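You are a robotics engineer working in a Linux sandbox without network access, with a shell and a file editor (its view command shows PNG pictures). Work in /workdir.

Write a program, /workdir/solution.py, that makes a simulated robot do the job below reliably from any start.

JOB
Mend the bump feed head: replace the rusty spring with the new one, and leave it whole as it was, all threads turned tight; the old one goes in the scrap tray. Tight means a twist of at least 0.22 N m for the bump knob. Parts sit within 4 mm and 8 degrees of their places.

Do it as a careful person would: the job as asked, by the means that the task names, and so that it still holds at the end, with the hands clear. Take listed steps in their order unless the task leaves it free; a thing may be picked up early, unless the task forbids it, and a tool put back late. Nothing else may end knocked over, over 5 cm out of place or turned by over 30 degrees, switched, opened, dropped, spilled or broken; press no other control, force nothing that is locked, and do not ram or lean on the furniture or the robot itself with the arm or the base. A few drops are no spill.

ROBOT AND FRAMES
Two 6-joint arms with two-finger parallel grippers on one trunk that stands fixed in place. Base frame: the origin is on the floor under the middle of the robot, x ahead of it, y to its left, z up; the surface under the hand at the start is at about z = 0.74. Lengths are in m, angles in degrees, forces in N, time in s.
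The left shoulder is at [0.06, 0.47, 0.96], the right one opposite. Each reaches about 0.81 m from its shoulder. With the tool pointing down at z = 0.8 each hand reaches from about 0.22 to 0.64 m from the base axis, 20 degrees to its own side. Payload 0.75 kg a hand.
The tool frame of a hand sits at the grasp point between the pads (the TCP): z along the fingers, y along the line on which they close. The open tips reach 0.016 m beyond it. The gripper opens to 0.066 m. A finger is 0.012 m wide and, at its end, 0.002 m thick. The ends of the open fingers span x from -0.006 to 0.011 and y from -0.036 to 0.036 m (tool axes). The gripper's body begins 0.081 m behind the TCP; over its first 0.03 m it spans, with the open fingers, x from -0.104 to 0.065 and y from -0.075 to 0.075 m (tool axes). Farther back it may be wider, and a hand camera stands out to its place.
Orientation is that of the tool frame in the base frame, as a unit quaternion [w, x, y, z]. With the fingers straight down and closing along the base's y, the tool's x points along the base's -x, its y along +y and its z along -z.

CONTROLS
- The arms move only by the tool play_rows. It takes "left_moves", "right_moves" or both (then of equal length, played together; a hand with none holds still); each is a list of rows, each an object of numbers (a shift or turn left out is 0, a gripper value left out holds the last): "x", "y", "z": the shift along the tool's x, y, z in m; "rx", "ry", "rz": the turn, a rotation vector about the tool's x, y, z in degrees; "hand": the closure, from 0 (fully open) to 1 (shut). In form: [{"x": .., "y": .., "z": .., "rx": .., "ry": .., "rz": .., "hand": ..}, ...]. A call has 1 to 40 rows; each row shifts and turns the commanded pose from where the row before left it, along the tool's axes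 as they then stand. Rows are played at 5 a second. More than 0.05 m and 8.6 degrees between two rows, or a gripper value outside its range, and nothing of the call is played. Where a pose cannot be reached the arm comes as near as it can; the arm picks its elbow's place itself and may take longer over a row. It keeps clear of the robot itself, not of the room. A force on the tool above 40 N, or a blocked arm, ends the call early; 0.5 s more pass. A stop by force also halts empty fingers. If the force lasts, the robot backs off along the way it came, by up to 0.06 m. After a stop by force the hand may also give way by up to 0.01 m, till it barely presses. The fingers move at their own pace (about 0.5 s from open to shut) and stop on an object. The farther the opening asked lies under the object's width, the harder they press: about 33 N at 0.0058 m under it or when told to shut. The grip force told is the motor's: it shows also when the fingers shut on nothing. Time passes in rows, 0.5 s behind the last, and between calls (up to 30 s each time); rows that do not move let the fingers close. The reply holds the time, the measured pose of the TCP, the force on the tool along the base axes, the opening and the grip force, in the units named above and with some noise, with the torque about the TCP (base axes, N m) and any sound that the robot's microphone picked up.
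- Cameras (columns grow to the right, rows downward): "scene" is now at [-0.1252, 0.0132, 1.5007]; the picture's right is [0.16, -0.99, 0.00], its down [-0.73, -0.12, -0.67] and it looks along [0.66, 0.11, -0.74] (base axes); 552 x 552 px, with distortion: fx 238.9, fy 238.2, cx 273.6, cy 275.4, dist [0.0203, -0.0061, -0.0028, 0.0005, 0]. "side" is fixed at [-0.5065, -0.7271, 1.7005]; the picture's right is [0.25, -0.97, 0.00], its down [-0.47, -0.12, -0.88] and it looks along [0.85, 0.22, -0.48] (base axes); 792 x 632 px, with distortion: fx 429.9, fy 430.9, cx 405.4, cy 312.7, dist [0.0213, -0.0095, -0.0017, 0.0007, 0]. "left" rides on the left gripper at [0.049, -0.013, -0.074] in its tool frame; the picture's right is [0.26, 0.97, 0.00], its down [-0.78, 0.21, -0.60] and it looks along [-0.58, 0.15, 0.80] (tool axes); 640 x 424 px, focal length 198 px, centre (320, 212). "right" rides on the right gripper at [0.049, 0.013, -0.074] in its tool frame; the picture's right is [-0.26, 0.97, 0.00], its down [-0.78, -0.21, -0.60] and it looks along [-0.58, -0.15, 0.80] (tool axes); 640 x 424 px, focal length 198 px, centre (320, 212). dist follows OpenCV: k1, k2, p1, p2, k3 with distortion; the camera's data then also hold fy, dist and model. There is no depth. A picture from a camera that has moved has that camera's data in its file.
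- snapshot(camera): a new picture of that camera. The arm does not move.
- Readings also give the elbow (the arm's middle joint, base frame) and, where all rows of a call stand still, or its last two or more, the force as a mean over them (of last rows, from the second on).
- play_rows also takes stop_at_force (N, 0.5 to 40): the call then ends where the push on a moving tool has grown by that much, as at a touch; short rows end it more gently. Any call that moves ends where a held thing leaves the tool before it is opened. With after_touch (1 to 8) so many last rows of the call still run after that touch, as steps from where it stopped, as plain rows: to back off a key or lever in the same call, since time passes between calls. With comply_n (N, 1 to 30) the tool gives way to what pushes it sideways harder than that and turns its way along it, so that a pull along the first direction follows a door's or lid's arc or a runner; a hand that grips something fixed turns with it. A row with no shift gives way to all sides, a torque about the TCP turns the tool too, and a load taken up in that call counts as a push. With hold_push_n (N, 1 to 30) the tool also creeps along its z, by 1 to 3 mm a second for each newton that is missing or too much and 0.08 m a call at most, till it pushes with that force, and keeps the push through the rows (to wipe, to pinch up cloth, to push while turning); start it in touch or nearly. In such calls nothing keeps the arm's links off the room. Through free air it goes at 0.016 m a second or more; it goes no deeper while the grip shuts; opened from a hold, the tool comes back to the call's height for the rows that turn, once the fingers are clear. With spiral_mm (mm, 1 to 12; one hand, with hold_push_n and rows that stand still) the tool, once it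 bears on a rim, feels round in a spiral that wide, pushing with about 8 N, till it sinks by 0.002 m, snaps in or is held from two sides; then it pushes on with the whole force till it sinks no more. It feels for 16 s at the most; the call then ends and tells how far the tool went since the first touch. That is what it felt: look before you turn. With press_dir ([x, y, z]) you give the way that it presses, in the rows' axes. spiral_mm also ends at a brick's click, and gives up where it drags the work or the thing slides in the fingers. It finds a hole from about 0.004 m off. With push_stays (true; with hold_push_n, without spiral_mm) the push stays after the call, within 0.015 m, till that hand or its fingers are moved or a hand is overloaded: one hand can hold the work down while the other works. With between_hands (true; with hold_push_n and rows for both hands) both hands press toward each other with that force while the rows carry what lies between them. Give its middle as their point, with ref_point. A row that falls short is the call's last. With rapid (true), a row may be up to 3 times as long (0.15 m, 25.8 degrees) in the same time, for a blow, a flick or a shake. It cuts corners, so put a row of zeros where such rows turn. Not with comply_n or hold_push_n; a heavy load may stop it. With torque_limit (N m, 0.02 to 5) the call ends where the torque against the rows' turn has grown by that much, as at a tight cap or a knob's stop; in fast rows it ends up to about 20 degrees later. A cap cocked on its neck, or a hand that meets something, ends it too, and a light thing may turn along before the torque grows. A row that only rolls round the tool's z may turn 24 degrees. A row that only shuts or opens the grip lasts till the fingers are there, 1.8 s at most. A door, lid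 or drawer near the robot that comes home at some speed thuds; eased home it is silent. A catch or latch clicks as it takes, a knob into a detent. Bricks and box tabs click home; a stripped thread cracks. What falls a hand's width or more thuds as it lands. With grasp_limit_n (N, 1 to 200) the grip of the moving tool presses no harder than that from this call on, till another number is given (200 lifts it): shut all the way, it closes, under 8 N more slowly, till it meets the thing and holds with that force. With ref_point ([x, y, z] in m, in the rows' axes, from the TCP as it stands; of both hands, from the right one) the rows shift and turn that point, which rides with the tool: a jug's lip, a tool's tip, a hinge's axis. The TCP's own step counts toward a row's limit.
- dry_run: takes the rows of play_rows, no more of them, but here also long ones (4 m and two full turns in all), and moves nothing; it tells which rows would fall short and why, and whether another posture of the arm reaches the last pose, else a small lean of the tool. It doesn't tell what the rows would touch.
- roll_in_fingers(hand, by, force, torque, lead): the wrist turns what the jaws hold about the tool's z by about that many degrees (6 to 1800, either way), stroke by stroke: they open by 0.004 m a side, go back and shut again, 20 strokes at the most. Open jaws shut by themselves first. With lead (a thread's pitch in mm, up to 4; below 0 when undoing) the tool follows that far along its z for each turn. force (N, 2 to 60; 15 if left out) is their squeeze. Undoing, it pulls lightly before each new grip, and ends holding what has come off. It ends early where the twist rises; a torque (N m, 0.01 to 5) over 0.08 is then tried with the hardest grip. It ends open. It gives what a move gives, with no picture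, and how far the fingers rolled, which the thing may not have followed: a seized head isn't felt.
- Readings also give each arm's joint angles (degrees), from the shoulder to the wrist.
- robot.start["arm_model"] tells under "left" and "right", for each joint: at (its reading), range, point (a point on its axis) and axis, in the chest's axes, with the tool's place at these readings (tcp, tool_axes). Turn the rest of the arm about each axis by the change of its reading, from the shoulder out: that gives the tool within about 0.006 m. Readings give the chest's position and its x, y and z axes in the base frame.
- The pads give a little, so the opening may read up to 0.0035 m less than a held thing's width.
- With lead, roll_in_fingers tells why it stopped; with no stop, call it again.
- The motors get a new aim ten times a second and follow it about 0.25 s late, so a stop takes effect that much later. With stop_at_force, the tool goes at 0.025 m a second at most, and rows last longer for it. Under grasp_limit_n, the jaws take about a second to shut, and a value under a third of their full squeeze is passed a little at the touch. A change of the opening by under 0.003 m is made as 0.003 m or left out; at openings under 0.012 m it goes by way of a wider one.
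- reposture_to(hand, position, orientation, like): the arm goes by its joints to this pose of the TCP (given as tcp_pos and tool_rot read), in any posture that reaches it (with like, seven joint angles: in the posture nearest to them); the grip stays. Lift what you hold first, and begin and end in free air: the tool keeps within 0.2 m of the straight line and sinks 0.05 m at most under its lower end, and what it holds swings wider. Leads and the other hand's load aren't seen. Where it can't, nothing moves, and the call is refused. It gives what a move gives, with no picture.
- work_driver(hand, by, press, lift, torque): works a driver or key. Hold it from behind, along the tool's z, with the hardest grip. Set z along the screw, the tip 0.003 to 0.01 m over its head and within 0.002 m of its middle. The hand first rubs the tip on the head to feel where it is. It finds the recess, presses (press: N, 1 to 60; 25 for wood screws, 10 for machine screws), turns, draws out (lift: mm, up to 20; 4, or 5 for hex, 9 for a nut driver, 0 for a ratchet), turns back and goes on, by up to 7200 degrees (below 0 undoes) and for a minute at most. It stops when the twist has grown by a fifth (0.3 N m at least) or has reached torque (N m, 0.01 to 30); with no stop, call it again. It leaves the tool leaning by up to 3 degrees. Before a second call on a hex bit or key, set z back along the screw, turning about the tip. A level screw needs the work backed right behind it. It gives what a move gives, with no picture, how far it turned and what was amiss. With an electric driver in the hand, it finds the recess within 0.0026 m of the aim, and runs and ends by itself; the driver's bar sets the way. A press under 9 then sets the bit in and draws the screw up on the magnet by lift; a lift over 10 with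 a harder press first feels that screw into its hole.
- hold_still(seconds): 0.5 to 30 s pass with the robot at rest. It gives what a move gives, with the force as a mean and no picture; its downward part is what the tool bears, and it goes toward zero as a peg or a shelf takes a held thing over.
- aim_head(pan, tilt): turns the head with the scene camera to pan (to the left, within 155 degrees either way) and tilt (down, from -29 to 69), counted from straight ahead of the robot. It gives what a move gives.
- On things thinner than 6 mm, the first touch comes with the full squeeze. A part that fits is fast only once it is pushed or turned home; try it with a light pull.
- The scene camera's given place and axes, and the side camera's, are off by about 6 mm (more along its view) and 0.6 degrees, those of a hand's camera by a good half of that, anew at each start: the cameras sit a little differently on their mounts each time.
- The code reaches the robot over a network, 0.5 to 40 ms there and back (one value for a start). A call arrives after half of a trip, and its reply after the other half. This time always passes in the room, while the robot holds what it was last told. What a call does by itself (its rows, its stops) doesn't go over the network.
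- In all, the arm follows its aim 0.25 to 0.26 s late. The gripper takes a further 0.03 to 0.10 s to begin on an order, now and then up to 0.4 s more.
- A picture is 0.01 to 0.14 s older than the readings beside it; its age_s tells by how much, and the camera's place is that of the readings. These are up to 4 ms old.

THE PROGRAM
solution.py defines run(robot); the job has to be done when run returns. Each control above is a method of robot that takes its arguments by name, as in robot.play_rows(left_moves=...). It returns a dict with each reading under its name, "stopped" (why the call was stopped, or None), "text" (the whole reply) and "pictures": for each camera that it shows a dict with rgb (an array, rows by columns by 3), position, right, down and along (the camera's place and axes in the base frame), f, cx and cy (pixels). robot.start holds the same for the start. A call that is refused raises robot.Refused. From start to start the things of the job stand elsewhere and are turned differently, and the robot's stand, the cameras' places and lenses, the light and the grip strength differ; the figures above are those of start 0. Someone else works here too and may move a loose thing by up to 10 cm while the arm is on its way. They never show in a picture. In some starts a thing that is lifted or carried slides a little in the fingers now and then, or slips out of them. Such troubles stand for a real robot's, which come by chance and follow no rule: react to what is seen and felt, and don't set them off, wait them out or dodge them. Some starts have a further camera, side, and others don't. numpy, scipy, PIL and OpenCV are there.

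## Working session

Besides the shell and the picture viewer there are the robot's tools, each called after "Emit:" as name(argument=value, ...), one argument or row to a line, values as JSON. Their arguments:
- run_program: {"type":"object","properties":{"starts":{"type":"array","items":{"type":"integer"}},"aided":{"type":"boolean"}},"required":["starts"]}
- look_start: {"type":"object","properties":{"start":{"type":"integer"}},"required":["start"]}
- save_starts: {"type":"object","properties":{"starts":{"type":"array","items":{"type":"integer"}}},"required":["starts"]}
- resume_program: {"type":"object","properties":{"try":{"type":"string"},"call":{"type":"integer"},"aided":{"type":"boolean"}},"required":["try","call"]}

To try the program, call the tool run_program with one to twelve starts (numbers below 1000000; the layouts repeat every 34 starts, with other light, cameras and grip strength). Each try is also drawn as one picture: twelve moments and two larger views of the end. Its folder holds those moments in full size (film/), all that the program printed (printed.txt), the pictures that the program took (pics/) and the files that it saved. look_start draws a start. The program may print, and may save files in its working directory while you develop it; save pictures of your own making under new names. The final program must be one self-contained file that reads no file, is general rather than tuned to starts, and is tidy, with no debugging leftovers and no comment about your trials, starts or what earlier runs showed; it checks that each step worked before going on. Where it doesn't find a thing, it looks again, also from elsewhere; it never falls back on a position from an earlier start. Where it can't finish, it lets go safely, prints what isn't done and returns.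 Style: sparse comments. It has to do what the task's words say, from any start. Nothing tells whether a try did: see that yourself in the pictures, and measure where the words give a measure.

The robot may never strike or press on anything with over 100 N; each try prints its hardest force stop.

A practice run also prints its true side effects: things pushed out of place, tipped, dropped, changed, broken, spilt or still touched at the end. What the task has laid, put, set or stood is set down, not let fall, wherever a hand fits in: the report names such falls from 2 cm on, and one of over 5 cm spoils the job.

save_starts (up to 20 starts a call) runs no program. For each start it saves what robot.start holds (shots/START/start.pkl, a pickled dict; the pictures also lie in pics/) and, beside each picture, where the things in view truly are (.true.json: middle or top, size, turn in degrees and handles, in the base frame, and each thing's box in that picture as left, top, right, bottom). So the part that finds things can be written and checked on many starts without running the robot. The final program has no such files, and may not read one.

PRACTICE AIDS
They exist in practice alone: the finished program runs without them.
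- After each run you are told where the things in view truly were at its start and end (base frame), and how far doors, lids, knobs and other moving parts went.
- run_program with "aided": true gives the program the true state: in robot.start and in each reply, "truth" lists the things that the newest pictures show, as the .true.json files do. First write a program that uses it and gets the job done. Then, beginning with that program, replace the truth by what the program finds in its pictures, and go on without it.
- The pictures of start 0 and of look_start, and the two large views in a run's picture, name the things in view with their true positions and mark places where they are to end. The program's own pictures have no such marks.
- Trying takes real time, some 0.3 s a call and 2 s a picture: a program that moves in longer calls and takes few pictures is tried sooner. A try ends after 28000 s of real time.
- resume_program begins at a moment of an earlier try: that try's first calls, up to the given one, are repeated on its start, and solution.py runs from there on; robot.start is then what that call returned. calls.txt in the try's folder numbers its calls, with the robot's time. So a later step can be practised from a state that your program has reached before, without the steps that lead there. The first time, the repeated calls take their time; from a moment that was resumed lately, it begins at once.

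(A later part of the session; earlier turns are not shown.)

```bash
cd /workdir && awk '/===== 6/,/FAILED/' runs/017_start20/log.txt | grep -v TRUTH | cut -c1-150 | head -92; cat /tmp/mock_all.txt | grep -c DONE;  grep -B2 -A2 -E "FAILED|FALL|STOP" /tmp/mock_all.txt | cut -c1-200
```

```text
 136   202 ===== 6 putting the spring in
 137   205    r go.move 13 p [-176.6 -331.7  275.2] e [ 0.2 -1.3  5.2] F [6 4 3] Tz -0.03 gap 41.7   
 138   209    l go.move 16 p [ 10.5 144.5  66.1] e [-3.5 -3.9 -5.9] F [ 2 -2  3] Tz 0.04 gap 66.0   
 139   209  LOOK l True 0.72 93 [ 0.   0.4 -0.8  0.5 -0.8 -0. ]
 139   209  CAND spring [('[ 13.3 147.1]', 0, 0.72)]
 139   209  FIT spring 0.66 104 from [ 13.3 147.1   0. ] to [ 11.6 146.8  -1.3] tilt 0.3
 140   210    l grasp.set_gap 1 p [  9.2 146.4  60.2] e [ -4.9  -2.5 -11. ] F [1 0 2] Tz 0.07 gap 42.0   
 141   211    l grasp.move 3 p [ 11.3 147.3  40.2] e [-1.   1.1 -3.5] F [ 4 -5  2] Tz 0.07 gap 42.0   
 142   212    l grasp.move 2 p [ 11.4 147.2  26.2] e [-1.   1.1  0.6] F [-2  2  3] Tz 0.1 gap 42.0   
 143   213    l grasp.set_gap 1 p [ 12.5 146.   26.3] e [ 0.1 -0.1  0.6] F [ 3 -5  5] Tz 0.04 gap 23.2   
 144   217    l go.move 17 p [-170.9  109.9   43. ] e [1.2 1.8 3.3] F [ 1 -2  2] Tz -0.01 gap 23.2 foot 15.3  
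 145   218    l lower.move 3 p [-172.7  113.2   30.5] e [-0.5  5.1 -4.1] F [-2  4  2] Tz -0.05 gap 23.2 foot 2.9  
 146   219    l lower.move 2 p [-172.5  113.    26.8] e [-0.3  4.9 -2.9] F [-3  5  4] Tz -0.06 gap 23.2 foot -0.9  
 147   220    l lower.move 2 p [-172.1  112.5   26.7] e [0.1 4.4 2. ] F [-5  8 10] Tz -0.06 gap 23.2 foot -1.0  
 148   221    l lower.move 2 p [-171.4  110.9   26.1] e [0.8 2.8 6.5] F [-5  7 15] Tz -0.1 gap 23.2 foot -1.5  
 149   221    l release.nudge 1 p [-171.4  111.    26.2] e [0.8 2.8 1. ] F [-4  7  8] Tz -0.07 gap 23.2 foot -1.5  
 150   223    l release.set_gap 1 p [-171.7  111.3   26.2] e [0.5 3.1 1.1] F [-2  3  0] Tz 0.04 gap 42.1   
 151   225    l release.move 6 p [-172.6  114.3   67.1] e [-0.9  3.  -4.1] F [ 0  0 -5] Tz -0.05 gap 42.1   
 152   229    l go.move 16 p [-177.   468.4  272.6] e [-0.2 -0.2  2.6] F [ 2 -2 -1] Tz 0.02 gap 42.1   
 153   233    r go.move 18 p [-171.9  109.9   57.5] e [ -0.5  -2.9 -12.9] F [2 3 3] Tz -0.09 gap 41.7   
 154   233  LOOK r True 0.74 90 [-2.4 -0.4  0.8 -0.2  0.1 -0. ]
 154   233  CAND spring [('[-170.7  117.1]', 0, 0.59), ('[-264.7   95.1]', 0, 0.35)]
 154   233  FIT spring 0.71 105 from [-170.7  117.1    0. ] to [-174.8  114.    -2.1] tilt 0.7
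 155   234    r grasp.set_gap 1 p [-174.5  109.4   58. ] e [ -0.6  -3.  -13.3] F [1 2 4] Tz -0.06 gap 41.7   
 156   235    r grasp.move 3 p [-174.3  113.1   42.3] e [ 0.1 -1.8 -0.6] F [-1 -2  2] Tz 0.15 gap 41.7   
 157   236    r grasp.move 3 p [-174.2  115.9   27.5] e [0.2 1.  2.7] F [-3 -6  3] Tz 0.11 gap 41.7   
 158   237    r settle.move 1 p [-173.9  114.2   23.5] e [ 0.4 -0.7 -1.3] F [ -6 -14   3] Tz 0.08 gap 41.7   
 159   238    r grasp.set_gap 1 p [-174.1  114.4   23.6] e [ 0.2 -0.5 -1.2] F [-3 -7  3] Tz -0.02 gap 23.2   
 160   241    r go.move 14 p [  1.   -0.8 140.2] e [ 0.6 -1.3 -0.9] F [-14 -13  -2] Tz -0.01 gap 23.2 foot 114.5  
 161   241  LOOK r True 0.73 342 [-0.   0.1 -0.3 -0.   0.   0. ]
 161   241  FIT spring 0.68 61 from [  0.4  -1.7 114.3] to [  1.3  -1.8 113. ] tilt 1.2
 162   242    r thread_on.move 2 p [ -1.7   1.8 136.1] e [-1.1  1.7 -0.4] F [16 14 -1] Tz 0.03 gap 23.2 foot 109.0  
 163   243    r thread_on.move 1 p [ -1.2   1.2 132.8] e [-0.7  1.1  0.3] F [14 14 -2] Tz 0.04 gap 23.2 foot 105.7  
 164   244    r thread_on.move 2 p [ -0.7   0.4 124.7] e [-0.1  0.3 -0.4] F [2 2 3] Tz -0.03 gap 23.2 foot 97.6  
 165   244  LOOK r True 0.74 320 [ 0.4  0.3  0.2  0.  -0.   0. ]
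 165   244  FIT spring 0.7 62 from [-0.  -0.1 97.7] to [ 0.1 -0.3 97.3] tilt 0.7
 166   245    r thread_on.move 2 p [ -0.2   1.  122.2] e [0.5 1.  0.7] F [14 14 -1] Tz -0.1 gap 23.2 foot 94.7  
 167   246    r lower.move 3 p [ -0.7   0.1 113.4] e [-0.   0.1 -1.1] F [2 2 4] Tz -0.03 gap 23.2 foot 85.9  
 168   247    r lower.move 2 p [ -0.1   0.2 108. ] e [0.6 0.2 0.6] F [2 3 3] Tz -0.03 gap 23.2 foot 80.6  
 169   248    r lower.move 2 p [  0.1   0.3 101.3] e [0.9 0.3 0.9] F [2 3 2] Tz -0.02 gap 23.2 foot 73.9  
 170   249    r lower.move 2 p [ 0.2  0.5 94.5] e [0.9 0.5 1.1] F [3 3 3] Tz -0.02 gap 23.2 foot 67.1  
 171   250    r lower.move 2 p [ 0.2  0.7 87.7] e [0.9 0.7 1.2] F [3 2 4] Tz -0.01 gap 23.2 foot 60.2  
 172   251    r lower.move 2 p [-0.   0.8 80.1] e [0.7 0.8 0.7] F [3 4 3] Tz -0.01 gap 23.2 foot 52.7  
 173   252    r lower.move 2 p [ 0.3  0.7 73.3] e [1.1 0.7 0.8] F [3 3 3] Tz 0.0 gap 23.2 foot 45.8  
 174   252    r lower.move 2 p [-0.   0.9 67.3] e [0.7 0.9 1.8] F [3 3 4] Tz -0.03 gap 23.2 foot 39.8  
 175   253    r lower.move 2 p [-0.   0.4 58.8] e [0.7 0.4 0.4] F [2 2 4] Tz -0.03 gap 23.2 foot 31.4  
 176   254    r lower.move 2 p [ 0.2  0.6 57.6] e [0.9 0.6 6.1] F [ 2  2 10] Tz -0.04 gap 23.2 foot 30.1  
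 177   255    r release.nudge 1 p [ 0.1  0.6 57.6] e [0.9 0.6 1. ] F [0 0 6] Tz 0.0 gap 23.1 foot 30.1  
 178   256    r release.set_gap 1 p [-2.1 -0.6 54.7] e [-1.3 -0.6 -1.9] F [2 2 2] Tz -0.06 gap 42.1   
 179   258    r release.move 6 p [-2.6 -1.3 99.6] e [-0.5 -0.7 -0.1] F [ 2  2 -6] Tz -0.06 gap 42.1   
 180   258  LOOK r True 0.76 366 [ 0.2 -0.1 -0.1  0.1  0.  -0. ]
 180   258  FIT spring 0.84 85 from [ 0.  0. 34.] to [ 0.6 -0.8 32.4] tilt 3.2
 180   258 ===== 7 putting the ring in
 181   261    r go.move 14 p [-199.3 -101.4   79.7] e [-1.8 -2.3  2. ] F [2 1 2] Tz 0.01 gap 42.1   
 182   261  LOOK r True 0.81 227 [-0.6 -1.1  0.6  0.2  0.1 -0.1]
 182   261  CAND ring [('[-204.7 -108.9]', 0, 0.7), ('[-276.7 -120.9]', 0, 0.42)]
 182   261  FIT ring 0.77 111 from [-204.7 -108.9    0. ] to [-205.  -111.     2.5] tilt 0.3
 183   262    r go.move 2 p [-204.2 -109.8   64.6] e [0.3 0.3 0.1] F [1 2 4] Tz -0.03 gap 42.1   
 184   262  LOOK r True 0.77 260 [-0.3 -0.5  0.   0.1  0.1 -0. ]
 184   262  CAND ring [('[-204.7 -110.9]', 0, 0.71), ('[-276.7 -130.9]', 0, 0.42)]
 184   262  FIT ring 0.76 111 from [-204.7 -110.9    0. ] to [-205.5 -111.3    2.5] tilt 0.3
 185   264    r grasp.set_gap 1 p [-204.  -111.3   63.5] e [ 0.7 -0.7 -1. ] F [1 2 2] Tz 0.03 gap 48.1   
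 186   265    r grasp.move 3 p [-204.9 -110.8   37.3] e [ 0.1 -0.3 -0.2] F [1 0 3] Tz 0.04 gap 48.1   
 187   266    r grasp.move 3 p [-204.9 -111.8   19.6] e [-0.  -1.4  0.1] F [0 0 3] Tz 0.0 gap 48.1   
 188   267    r grasp.set_gap 1 p [-204.8 -112.    19. ] e [ 0.2 -1.5 -0.5] F [1 2 6] Tz -0.05 gap 28.1   
 189   270    r go.move 13 p [ -1.1  -0.7 125.3] e [-1.  -0.5 -6.5] F [-13 -12  -1] Tz 0.12 gap 28.1 foot 108.9  
 190   270  LOOK r True 0.73 318 [ 0.2 -0.1 -0.2 -0.   0.   0. ]
 190   270  FIT ring 0.68 82 from [ -0.9  -0.8 108.7] to [ -0.9  -0.6 109. ] tilt 0.5
 191   271    r thread_on.move 1 p [  0.8  -0.3 125.7] e [ 0.6 -0.1  0.1] F [-12 -13   0] Tz 0.1 gap 28.1 foot 109.5  
 192   272    r thread_on.move 1 p [ -1.3  -0.7 117.5] e [-1.4 -0.5 -4.1] F [-11 -12   1] Tz 0.06 gap 28.1 foot 101.3  
 193   273    r settle.move 2 p [ -0.1   0.9 124.1] e [-0.2  1.   2.6] F [ 0  0 -4] Tz 0.07 gap 28.1 foot 108.0  
 194   274    r thread_on.move 3 p [  1.1   2.2 116.2] e [1.  2.4 2. ] F [2 3 3] Tz -0.04 gap 28.1 foot 100.0  
 195   274  LOOK r True 0.73 323 [ 0.1  0.1 -0.  -0.   0.   0. ]
 195   274  FIT ring 0.68 82 from [  1.2   2.1 100. ] to [  1.2   2.1 100.1] tilt 1.0
 196   275    r thread_on.move 1 p [ -1.2  -0.3 107.2] e [-1.5 -0.2 -2.8] F [-12  -9   1] Tz -0.12 gap 28.1 foot 91.2  
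 197   276    r settle.move 2 p [  1.1   0.5 112.2] e [0.8 0.6 2.1] F [13 13 -1] Tz -0.08 gap 28.1 foot 96.1  
 198   277    r lower.move 3 p [  2.7   0.6 105.8] e [2.5 0.6 2.8] F [1 3 3] Tz -0.06 gap 28.1 foot 89.8  
 199   278    r lower.move 2 p [  3.    0.6 104. ] e [2.8 0.6 8. ] F [2 4 9] Tz -0.11 gap 28.1 foot 88.0  
 200   280    r put_on.move 6 p [  4.4   2.  133. ] e [1.4 1.5 1.5] F [ 7  6 -2] Tz -0.07 gap 28.1 foot 116.9  
 201   280  LOOK r True 0.75 369 [-0.1  0.  -0.1 -0.   0.   0. ]
 201   280  FIT ring 0.7 82 from [  4.4   1.8 116.9] to [  4.5   2.  116.6] tilt 0.1
 202   281    r thread_on.move 1 p [  1.1   0.3 126.4] e [1.3 0.7 0.6] F [14 15 -1] Tz 0.01 gap 28.1 foot 110.0  
 203   282    r thread_on.move 2 p [ -0.6  -1.1 119.5] e [-0.4 -0.7 -2.3] F [3 3 3] Tz 0.0 gap 28.1 foot 103.1  
 204   283    r thread_on.move 1 p [ -0.5  -0.9 113.1] e [-0.4 -0.5 -1.3] F [-11 -11  -2] Tz -0.05 gap 28.1 foot 96.7  
 205   283  LOOK r True 0.74 331 [ 0.2  0.2  0.   0.   0.  -0. ]
 205   283  FIT ring 0.57 82 from [-0.5 -1.2 96.4] to [-0.9 -1.5 97.5] tilt 0.2
 206   284    r thread_on.move 1 p [  1.8   1.3 111. ] e [1.3 1.2 1.7] F [-14 -12   0] Tz -0.06 gap 28.1 foot 95.7  
 207   284    r settle.move 2 p [  0.7   1.2 111.5] e [0.3 1.1 2.2] F [15 16  0] Tz -0.11 gap 28.1 foot 96.2  
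 208   286    r lower.move 3 p [  0.5   0.4 105. ] e [0.1 0.3 2.7] F [1 2 3] Tz -0.03 gap 28.1 foot 89.7  
 209   286    r lower.move 2 p [ 0.6  0.2 97.8] e [0.2 0.1 2.5] F [2 1 3] Tz -0.01 gap 28.1 foot 82.5  
 210   287    r lower.move 2 p [ 0.5  0.3 90.1] e [0.  0.2 1.8] F [1 1 4] Tz -0.05 gap 28.1 foot 74.8  
 211   288    r lower.move 2 p [ 0.6  0.1 82.9] e [0.2 0.  1.5] F [2 2 3] Tz -0.06 gap 28.1 foot 67.5  
0
```

```bash
cd /workdir && for s in 33 20; do awk '/===== 1/,/===== 3/' runs/017_start$s/log.txt | grep -E "unscrew|regrip|pull_off|take_off|grasp.set" | cut -c1-150 | awk 'NR<5||NR>13' | head -34; echo; done; ps aux | grep -c "mock.py"; ls /tmp/mock
```

```text
  21    27    l grasp.set_gap 1 p [  0.9   1.3 142.4] e [-0.1  0.4  0.2] F [1 0 3] Tz -0.15 gap 66.1   
  24    30    l grasp.set_gap 1 p [ -0.1   0.1 106.7] e [-0.5  0.1 -0.4] F [ 2 -2  6] Tz 0.11 gap 43.4   
  25    33    l unscrew.spin 8 p [ -0.8   0.6 107.1] e [-0.9  0.1 -0.6] F [ 2 -1  6] Tz -0.22 gap 43.4 foot 89.0  
  26    38    l regrip.spin 16 p [ -0.5   0.3 105.8] e [-0.6 -0.1 -1.8] F [-3  1  1] Tz 0.05 gap 44.8 foot 87.7  
  36    80    l regrip.spin 16 p [ -2.6   0.8 108.9] e [-2.7  0.1 -4.3] F [ 0 -3 -1] Tz 0.1 gap 44.4 foot 90.9  
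  37    83    l unscrew.spin 14 p [ -1.1   1.9 110.2] e [-1.4  1.  -4.1] F [ 5 -5  0] Tz -0.19 gap 44.1 foot 92.2  
  38    84    l unscrew.nudge 1 p [ -1.7   2.3 111. ] e [ -1.9   1.2 -18.3] F [ 11  -9 -21] Tz 0.0 gap 44.1 foot 93.0  
  39    84    l unscrew.nudge 1 p [ -1.6   2.5 110.9] e [-2.   1.6 -3.4] F [ 5 -4  1] Tz 0.0 gap 44.1 foot 92.9  
  40    89    l regrip.spin 16 p [ -1.4   0.3 110.5] e [-1.6 -0.5 -3.8] F [ 2 -4  0] Tz 0.09 gap 44.1 foot 92.5  
  41    93    l unscrew.spin 14 p [ -0.9   1.  111.7] e [-1.2 -0.  -3.8] F [ 4 -4  0] Tz -0.06 gap 44.1 foot 93.6  
  42    93    l unscrew.nudge 1 p [ -5.4   5.  121.1] e [-5.6  3.9 -9.4] F [ 0 -1 -5] Tz -0.03 gap 44.1 foot 103.1  
  43    94    l take_off.move 3 p [ -2.1  -0.4 130.6] e [-3.1  0.2  1.5] F [-5  4  1] Tz -0.02 gap 44.1 foot 112.5  
  53   107    l grasp.set_gap 1 p [  2.2  -1.  123.6] e [ 1.2  0.2 -5.5] F [-6  4  0] Tz -0.11 gap 64.0   
  56   111    l grasp.set_gap 1 p [ 0.4 -0.8 88.1] e [-0.4 -0.2 -0.2] F [ 3 -3  7] Tz -0.03 gap 51.8   
  57   111    l pull_off.nudge 1 p [ 0.4 -0.8 88.2] e [-0.3 -0.2 -4.1] F [ 2 -3 -1] Tz 0.01 gap 51.8 foot 58.4  
  58   112    l pull_off.nudge 1 p [ 0.2 -0.8 88.4] e [-0.5 -0.3 -8. ] F [  5  -4 -10] Tz 0.01 gap 51.8 foot 58.5  
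  59   113    l pull_off.nudge 1 p [-0.8  0.1 91.8] e [-1.5  0.6 -8.6] F [ 3 -4 -5] Tz -0.05 gap 51.8 foot 62.0  ['heard: pop']
  60   114    l pull_off.nudge 1 p [-1.7  0.9 95.1] e [-2.4  1.4 -9.3] F [ 5 -4 -6] Tz -0.04 gap 51.8 foot 65.3  
  61   114    l take_off.move 2 p [ -0.2  -0.3 102.6] e [-0.9  0.8 -0.5] F [ 1 -1 -5] Tz -0.02 gap 51.8 foot 72.8  
  62   115    l take_off.move 2 p [  0.2  -0.5 112.8] e [-0.5  0.5 -0.3] F [ 0 -1 -6] Tz -0.04 gap 51.8 foot 83.0  
  63   116    l take_off.move 3 p [  0.7  -0.7 127.3] e [-0.   0.4  0.2] F [ 0  1 -5] Tz -0.07 gap 51.8 foot 97.5  
  64   118    l take_off.move 3 p [  0.4  -2.8 142.9] e [-0.4 -1.8 -0.3] F [ 0  0 -5] Tz 0.01 gap 51.8 foot 113.1  

  23    29    r grasp.set_gap 1 p [ -1.    1.1 140.9] e [ 0.5  0.8 -0.2] F [ -9 -10   0] Tz -0.12 gap 66.0   
  26    33    r grasp.set_gap 1 p [ -0.1   0.8 107.9] e [-0.3  0.6  0.7] F [-12 -10   2] Tz -0.13 gap 43.5   
  27    35    r unscrew.spin 7 p [ -0.2   0.4 108.3] e [-0.   0.6  0.6] F [10  8  7] Tz -0.17 gap 43.5 foot 89.1  
  28    40    r regrip.spin 16 p [ -0.9  -1.3 101.8] e [-0.9 -1.  -5.9] F [-3 -5  0] Tz 0.02 gap 44.9 foot 82.6  
  38    81    r regrip.spin 16 p [ -1.3  -1.5 104.7] e [-1.2 -1.3 -8.6] F [6 5 0] Tz 0.08 gap 43.9 foot 85.5  
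  39    85    r unscrew.spin 14 p [ -2.2  -0.1 106. ] e [-1.9 -0.  -8.4] F [8 7 0] Tz -0.07 gap 43.5 foot 86.8  
  40    85    r unscrew.nudge 1 p [ -2.5  -0.2 106.3] e [ -2.1   0.  -23.1] F [ -6  -6 -12] Tz -0.07 gap 43.5 foot 87.1  
  41    86    r unscrew.nudge 1 p [ -2.3  -0.3 106.2] e [-2.1 -0.2 -8.2] F [6 6 0] Tz -0.07 gap 43.5 foot 87.0  
  42    91    r regrip.spin 16 p [ -1.2  -1.6 104.8] e [-1.1 -1.3 -9.6] F [-4 -6  1] Tz 0.09 gap 43.5 foot 85.6  
  43    94    r unscrew.spin 14 p [  0.7   0.6 108.4] e [ 1.   0.7 -7.1] F [ 4  3 -2] Tz -0.13 gap 43.3 foot 89.2  
  44    95    r unscrew.nudge 1 p [ -4.8  -2.9 112.2] e [ -4.4  -2.7 -18.3] F [-2 -2 -4] Tz -0.08 gap 43.3 foot 93.0  
  45    96    r take_off.move 3 p [ -0.9  -0.6 118.7] e [-1.5 -0.5 -1.5] F [-13 -13  -1] Tz -0.1 gap 43.3 foot 99.5  
  46    97    r take_off.move 3 p [  2.2  -3.  127.1] e [ 1.6 -2.9 -3.2] F [-1  0 -5] Tz -0.06 gap 43.3 foot 107.9  
  47    98    r take_off.move 1 p [  1.8  -0.  134.6] e [1.2 0.1 2. ] F [ 3  2 -4] Tz 0.1 gap 43.3 foot 115.4  
  57   110    r grasp.set_gap 1 p [  2.4   0.3 123.6] e [ 0.8 -0.3 -5.8] F [-14 -12   0] Tz -0.03 gap 64.3   
  60   114    r grasp.set_gap 1 p [ 0.6  0.9 89.5] e [-0.1  0.2  1.1] F [0 0 5] Tz -0.13 gap 51.7   
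  61   115    r pull_off.nudge 1 p [ 0.5  0.9 89.4] e [-0.1  0.2 -2.9] F [-3 -4 -1] Tz -0.12 gap 51.7 foot 58.3  
  62   116    r pull_off.nudge 1 p [ 0.4  0.9 89.5] e [-0.2  0.3 -6.8] F [-8 -9 -5] Tz -0.14 gap 51.7 foot 58.4  
  63   116    r pull_off.nudge 1 p [ 0.4  0.8 89.5] e [ -0.1   0.2 -10.9] F [ -9  -8 -10] Tz -0.09 gap 51.7 foot 58.4  
  64   117    r pull_off.nudge 1 p [ 0.3  0.8 89.7] e [ -0.2   0.3 -14.8] F [ -4  -4 -11] Tz -0.1 gap 51.7 foot 58.5  
  65   118    r pull_off.nudge 1 p [-0.5 -0.  94.2] e [ -1.   -0.5 -14.3] F [-1  0 -6] Tz -0.14 gap 51.7 foot 63.0  ['heard: pop']
  66   119    r take_off.move 3 p [-0.2  0.5 99.9] e [-1.  -0.7 -2.3] F [-14 -12  -1] Tz -0.07 gap 51.7 foot 68.8  
  67   120    r take_off.move 4 p [ -0.    0.6 110.4] e [-0.9 -0.6 -1.7] F [-2 -2 -5] Tz 0.04 gap 51.7 foot 79.3  
  68   121    r take_off.move 3 p [  0.9   2.  127.3] e [0.  0.8 1.1] F [-2 -2 -4] Tz 0.05 gap 51.7 foot 96.2  
  69   123    r take_off.move 4 p [  1.2   1.4 145.1] e [0.4 0.2 0.6] F [ 8  8 -2] Tz 0.07 gap 51.7 foot 114.0  

2
0
1
10
11
12
13
14
15
16
17
18
19
2
20
21
22
23
24
25
26
27
3
4
5
6
7
8
9
```

```bash
cd /workdir && ls && wc -l dev/*.py && grep -c DONE /tmp/mock_all.txt; grep -E "FAILED|FALL|STOP" /tmp/mock_all.txt | head -30
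```

```text
G1.json
G2.json
__pycache__
an1.py
an2.py
an20.py
an21.py
an22.py
an3.py
an4.py
an5.py
an6.py
an7.py
an8.py
an9.py
build.sh
dev
fing.pkl
geo.py
geo0.py
mk.py
mock.py
mont.py
old
ortho.py
pics
runs
shots
solution.py
start0
summ.py
v
vis0.py
zoom.py
   92 dev/a_geom.py
  214 dev/b_vision.py
  260 dev/c_arm.py
  175 dev/d_table.py
   83 dev/dbg.py
  489 dev/e_job.py
   23 dev/main.py
 1336 total
30
[208 270s] FAILED in 7 putting the ring in Failed('the ring is not seated')
[213 279s] FAILED in 7 putting the ring in Failed('the ring is not seated')
[189 243s] FAILED in 7 putting the ring in Failed('the ring is not seated')
[190 243s] FAILED in 7 putting the ring in Failed('the ring is not seated')
```

```bash
cd /workdir && cat dev/a_geom.py dev/b_vision.py
```

```text
"""Mend a bump feed head: strip it, swap the rusty spring for the new one and rebuild it.

The arms' readings are off by millimetres and degrees, so every grasp and fit is steered by
the hand cameras: outlines of the known parts are fitted to the pictures.
"""
import cv2
import numpy as np
from scipy.spatial.transform import Rotation

MM = 1e-3
DEG = np.pi / 180
TABLE = 0.74
UP = np.array([0.0, 0.0, 1.0])
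DOWN = np.diag([-1.0, 1.0, -1.0])
norm = np.linalg.norm


class Failed(Exception):
    """A step did not work."""


def frame(p=(0, 0, 0), R=np.eye(3)):
    T = np.eye(4)
    T[:3, :3], T[:3, 3] = R, p
    return T


def inverse(T):
    return frame(-T[:3, :3].T @ T[:3, 3], T[:3, :3].T)


def apply(T, points):
    return points @ T[:3, :3].T + T[:3, 3]


def turn(vector):
    return Rotation.from_rotvec(vector).as_matrix()


def rotvec(R):
    return Rotation.from_matrix(R).as_rotvec()


def yawed(degrees):
    return turn(UP * degrees * DEG)


def twisted(T, x, about=None):
    """T shifted by x[:3] and turned by x[3:] about a point (its own origin by default)."""
    about = T[:3, 3] if about is None else about
    R = turn(x[3:])
    return frame(about - R @ about + x[:3], R) @ T


def difference(A, B):
    """The twist that takes B to A."""
    return np.r_[A[:3, 3] - B[:3, 3], rotvec(A[:3, :3] @ B[:3, :3].T)]


def spread(mm, degrees):
    return np.diag(np.r_[np.broadcast_to(mm, 3) * MM, np.broadcast_to(degrees, 3) * DEG] ** 2)


def ramp(x, low, high):
    return np.clip((x - low) / (high - low), 0, 1)


def bearing(v):
    return np.arctan2(v[1], v[0]) / DEG


def tilt(T):
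    return np.arccos(np.clip(T[2, 2], -1, 1)) / DEG


def on_table(xy, yaw=0.0):
    return frame([xy[0], xy[1], TABLE], yawed(yaw))


def pointing(yaw, lean=0.0):
    """The tool's axes: fingers down, leaning ahead by lean, the camera looking along yaw."""
    return yawed(yaw) @ turn([0, -lean * DEG, 0]) @ DOWN


def raised(T, mm):
    return frame(UP * mm * MM) @ T


def heading(T):
    """The tool's yaw in degrees: 0 where its camera looks straight ahead."""
    return np.arctan2(-T[0, 1], T[1, 1]) / DEG


# Turned parts: (radius, height) corners in mm. A third number says which outlines show in a
# picture: RIM for the circle at that corner, SIDE for the flank that follows it.
RIM, SIDE = 1, 2
BOTH = RIM | SIDE
PROFILES = {
    'housing': [(0, 30), (49.8, 30, BOTH), (49.8, 55), (54.2, 55), (54.2, 57.7, RIM), (49.7, 57.7), (49.7, 65.6, RIM),
                (46, 64, RIM), (46, 34, RIM), (7.5, 34, SIDE), (7.5, 85.9, RIM), (3.9, 89.5, SIDE), (3.9, 101.4, RIM),
                (0, 101.4)],
    'spring': [(9.8, 0), (12, 0, BOTH), (12, 25.7, RIM), (9.8, 25.7, RIM), (9.8, 0)],
    'ring': [(8.1, 0, RIM), (15, 1, BOTH), (15, 8.8, RIM), (8.1, 8.8, RIM), (8.1, 0)],
    'spool': [(16, 0), (41, 0, RIM), (41, 2), (37, 2), (37, 22), (41, 22), (41, 24, RIM), (19.5, 24, BOTH),
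              (19.5, 49.4, RIM), (8, 49.4, RIM), (8, 29), (16, 29), (16, 0)],
    'cover': [(54.5, 0, BOTH), (54.5, 11.3, RIM), (26.45, 11.3, BOTH), (26.45, 27, RIM), (20.7, 27, RIM), (20.7, 9)],
    'knob': [(0, 0), (23, 0, BOTH), (23, 15.6, RIM), (15, 20.5), (0, 23)],
}
PROFILES['old spring'] = PROFILES['spring']
PLATE = np.array([55.0, 60.0, 5.5])
BOLT = np.array([45.0, 50.0, 9.5])
STUD = 101.4
# For each part, in mm: the height of its foot in the head, of the TCP over its foot, and its width there.
SEAT = {'housing': 0, 'old spring': 34, 'spring': 34, 'ring': 60, 'spool': 40, 'cover': 58.3, 'knob': 89}
GRIP = {'old spring': 27, 'spring': 27, 'ring': 17, 'spool': 45, 'cover': 30, 'knob': 18.5}
WIDTH = {'old spring': 24, 'spring': 24, 'ring': 30, 'spool': 39, 'cover': 53, 'knob': 46}

# One finger in mm (tool x, distance from the pad, tool z).
FINGER_EDGES = [((8.6, 1.4, 16), (14.4, 14.9, -14), 20), ((7.2, 0.2, 16), (0.2, 0.2, 16), 8),
                ((-1.2, 0.2, 16), (-18.7, 4.8, -34), 24)]
FINGER_HULLS = [[(8.6, 0, 16), (8.6, 1.4, 16), (-1.2, 0.2, 16), (-29, 7.5, -64), (-29, 40, -64), (18, 23, -32),
                 (18, 0, -32), (18, 0, -64), (18, 40, -64)],
                [(17, 0, -24), (17, 24, -24), (25, 0, -31), (25, 27, -31), (31, 0, -42), (31, 32, -42), (33, 0, -64),
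                 (33, 40, -64), (0, 40, -64)]]


def finger_points(points, gap, side):
    P = np.array(points, float) * MM
    P[..., 1] = side * (P[..., 1] + gap / 2)
    return P


def ring_of(radius, z, count, centre=(0, 0)):
    a = np.arange(count) * 2 * np.pi / count
    tangents = np.c_[-np.sin(a), np.cos(a), 0 * a]
    return np.c_[centre[0] + radius * np.cos(a), centre[1] + radius * np.sin(a), 0 * a + z], tangents


def line_of(a, b, count):
    s = (np.arange(count)[:, None] + 1.0) / (count + 1)
    return np.add(a, s * np.subtract(b, a)), np.tile(np.subtract(b, a), (count, 1))


def outline(name, eye):
    """Points and tangents (mm, in the part's frame) of the edges that show from eye."""
    pieces, profile = [], PROFILES[name]
    towards, distance = np.arctan2(eye[1], eye[0]), np.hypot(eye[0], eye[1])
    for (r, z, *shows), (r1, z1, *_) in zip(profile, profile[1:] + profile[:1]):
        if shows and shows[0] & RIM:
            pieces.append(ring_of(r, z, int(20 + 1.4 * r)))
        if shows and shows[0] & SIDE and distance > r + 3:
            for a in towards + np.array([-1, 1]) * np.arccos(r / distance):
                c, s = np.cos(a), np.sin(a)
                pieces.append(line_of((r * c, r * s, z), (r1 * c, r1 * s, z1), int(2 + abs(z1 - z) / 3)))
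    if name == 'housing':
        corners = np.array([(1, 1), (-1, 1), (-1, -1), (1, -1)])
        for a, b in zip(corners, np.roll(corners, -1, 0)):
            out = (a + b) / 2
            z = 0 if out @ eye[:2] > abs(out) @ PLATE[:2] else PLATE[2]
            pieces.append(line_of(np.r_[a * PLATE[:2], z], np.r_[b * PLATE[:2], z], 30))
            pieces.append(ring_of(4.1, BOLT[2], 12, a * BOLT[:2]))
    return tuple(np.vstack(part) for part in zip(*pieces))


def first_hit(name, eye, rays):
    """How far along each ray from eye (mm, in the part's frame) the part is met."""
    hit, profile = np.full(len(rays), np.inf), PROFILES[name]
    (ex, ey, ez), (dx, dy, dz) = eye, rays.T
    with np.errstate(all='ignore'):
        for (r0, z0, *_), (r1, z1, *_) in zip(profile, profile[1:]):
            if z0 == z1:
                t = (z0 - ez) / dz
                r = np.hypot(ex + t * dx, ey + t * dy)
                found = [(t, (r >= min(r0, r1)) & (r <= max(r0, r1)))]
            else:
                k = (r1 - r0) / (z1 - z0)
                e = r0 + k * (ez - z0)
                a, b = dx * dx + dy * dy - (k * dz) ** 2, ex * dx + ey * dy - e * k * dz
                root = np.sqrt(b * b - a * (ex * ex + ey * ey - e * e))
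                found = [(t, abs(ez + t * dz - (z0 + z1) / 2) <= abs(z1 - z0) / 2)
                         for t in ((-b - root) / a, (-b + root) / a)]
            for t, inside in found:
                hit = np.where(inside & (t > 0) & (t < hit), t, hit)
    return hit


class Picture:
    def __init__(self, shot):
        self.rgb, self.f = shot['rgb'], shot['f']
        self.centre = np.array([shot['cx'], shot['cy']]) - 0.5
        u, _, vt = np.linalg.svd(np.array([shot['right'], shot['down'], shot['along']]).T)
        self.given = self.pose = frame(shot['position'], u @ vt)
        self.log = np.log(cv2.GaussianBlur(self.rgb.astype(np.float32), (0, 0), 0.6) + 25)
        self.hidden = np.zeros(self.rgb.shape[:2], np.uint8)

    def project(self, points, pose=None):
        Q = apply(inverse(self.pose if pose is None else pose), points)
        return Q[..., :2] / np.maximum(Q[..., 2:], 3 * MM) * self.f + self.centre

    def shows(self, pixels):
        ok = ((pixels > 4) & (pixels < np.array(self.hidden.shape[::-1]) - 5)).all(-1)
        u, v = pixels[ok].round().astype(int).T
        ok[ok] = self.hidden[v, u] == 0
        return ok

    def hide_fingers(self, mount, gap):
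        for side in (-1, 1):
            for hull in FINGER_HULLS:
                pixels = self.project(finger_points(hull, gap, side), mount)
                cv2.fillConvexPoly(self.hidden, cv2.convexHull(pixels.round().astype(np.int32)), 1)
        self.hidden = cv2.dilate(self.hidden, np.ones((7, 7), np.uint8))

    def normals(self, points, tangents):
        t = self.project(points + 1e-5 * tangents / norm(tangents, axis=1)[:, None]) - self.project(points)
        return t[:, ::-1] * [1, -1] / (norm(t, axis=1)[:, None] + 1e-15)

    def edges(self, parts, others=()):
        """Visible edge points of the parts, given as (name, pose), with their picture normals."""
        eye, found = self.pose[:3, 3], []
        for name, T in parts:
            P, tangents = outline(name, apply(inverse(T), eye) / MM)
            found.append((apply(T, P * MM), tangents @ T[:3, :3].T))
        P, tangents = (np.vstack(part) for part in zip(*found))
        ok = self.shows(self.project(P)) & ((P - eye) @ self.pose[:3, 2] > 10 * MM)
        for name, T in [*parts, *others]:
            rays = (P - eye) @ T[:3, :3] / MM
            ok &= first_hit(name, apply(inverse(T), eye) / MM, rays) > 1 - 1.5 / norm(rays, axis=1)
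        return P[ok], self.normals(P[ok], tangents[ok])

    def contrast(self, pixels, normals, reach, step):
        """Offsets along the normals, and the strength of the edge at each."""
        s, k = np.arange(-reach - 1, reach + 1.01, step), round(1 / step)
        along = np.array([-1.2, 0, 1.2])[:, None] * (normals[:, ::-1] * [1, -1])[:, None, None]
        grid = (pixels[:, None, None] + s[:, None, None] * normals[:, None, None] + along).astype(np.float32)
        colours = cv2.remap(self.log, grid.reshape(len(pixels), -1, 2), None, cv2.INTER_LINEAR,
                            borderMode=cv2.BORDER_REPLICATE).reshape(len(pixels), len(s), 3, 3).mean(2)
        return s[k:-k], norm(colours[:, 2 * k:] - colours[:, :-2 * k], axis=2)

    def nearest_edges(self, pixels, normals, sigma):
        s, g = self.contrast(pixels, normals, max(3, int(2.5 * sigma + 1)), 0.5)
        peak = (g[:, 1:-1] > g[:, :-2]) & (g[:, 1:-1] >= g[:, 2:])
        score = peak * (g ** 2.3 / (g ** 2 + 0.15 ** 2) * np.exp(-0.5 * (s / sigma) ** 2))[:, 1:-1]
        i, j = np.arange(len(g)), score.argmax(1) + 1
        a, b, c = g[i, j - 1], g[i, j], g[i, j + 1]
        offset = s[j] + np.clip(0.25 * (a - c) / np.minimum(a - 2 * b + c, -1e-6), -0.5, 0.5)
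        return pixels + offset[:, None] * normals, peak[i, j - 1] * b ** 2 / (b ** 2 + 0.15 ** 2)


class Fit:
    """Moves the camera by a twist x about a point, with prior covariance cov, till the edges match."""

    def __init__(self, pic, edges, about, cov, search=0):
        self.pic, self.start, self.about, self.prior = pic, pic.pose, about, np.linalg.inv(cov)
        self.x, self.cov, self.quality, self.count = np.zeros(6), cov, 0.0, 0
        for sigma in ([None, 6, 4] if search > 12 else [None] if search else []) + [3, 2, 1.5, 1, 1]:
            pic.pose = twisted(self.start, self.x, about)
            self.points, self.normals = edges()
            if len(self.points) < 12:
                self.x, self.cov, self.quality, self.count = np.zeros(6), cov, 0.0, 0
                break
            pixels = pic.project(self.points)
            if sigma is None:
                self.solve(pixels + self.best_shift(pixels, search), np.ones(len(pixels)), 3.0, 100.0)
            else:
                self.solve(*pic.nearest_edges(pixels, self.normals, sigma), sigma, sigma / 2)
        pic.pose = self.start

    def best_shift(self, pixels, reach):
        s, g = self.pic.contrast(pixels, self.normals, int(reach * 1.42 + 2), 1.0)
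        g, steps = g ** 2 / (g ** 2 + 0.2 ** 2), np.arange(-reach, reach + 1)
        shifts = np.stack(np.meshgrid(steps, steps), -1).reshape(-1, 2)
        score = g[np.arange(len(g)), np.round(shifts @ self.normals.T - s[0]).astype(int)].sum(1)
        return shifts[score.argmax()]

    def solve(self, targets, weights, sigma, scale):
        def misses(x):
            return ((self.pic.project(self.points, twisted(self.start, x, self.about)) - targets) * self.normals).sum(1)

        for _ in range(3):
            r = misses(self.x)
            J = np.array([misses(self.x + 1e-5 * e) - r for e in np.eye(6)]).T / 1e-5
            w = weights / (1 + (r / scale) ** 2) / sigma ** 2
            self.cov = np.linalg.inv(J.T @ (J * w[:, None]) + self.prior)
            self.x = self.x - self.cov @ (J.T @ (w * r) + self.prior @ self.x)
        self.hits = weights * (abs(misses(self.x)) < 0.8)
        self.quality, self.count = self.hits.mean(), len(r)

    def moved(self, T):
        """Where a part at T is, if it is the part that is off and not the camera."""
        return inverse(twisted(np.eye(4), self.x, self.about)) @ T


def fit_mount(pic, given, gap):
    """The camera's true pose in the tool frame, from the outline of the open fingers."""
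    lines = [line_of(*finger_points([a, b], gap, side), n) for side in (-1, 1) for a, b, n in FINGER_EDGES]
    P, tangents = (np.vstack(part) for part in zip(*lines))
    pic.pose = given
    pixels, normals = pic.project(P), pic.normals(P, tangents)
    s, g = pic.contrast(pixels, normals, 60, 1.0)
    shifts = np.stack(np.meshgrid(*[np.arange(-15, 16) * MM] * 3), -1).reshape(-1, 3)
    index = np.round(((pic.project(P - shifts[:, None]) - pixels) * normals).sum(2) - s[0]).astype(int)
    score = (g ** 2 / (g ** 2 + 0.4 ** 2))[np.arange(len(P)), index.clip(0, len(s) - 1)].sum(1)
    pic.pose = frame(given[:3, 3] + shifts[score.argmax()], given[:3, :3])
    fit = Fit(pic, lambda: (P, normals), pic.pose[:3, 3], spread(5, 0.6))
    return twisted(pic.pose, fit.x)
```

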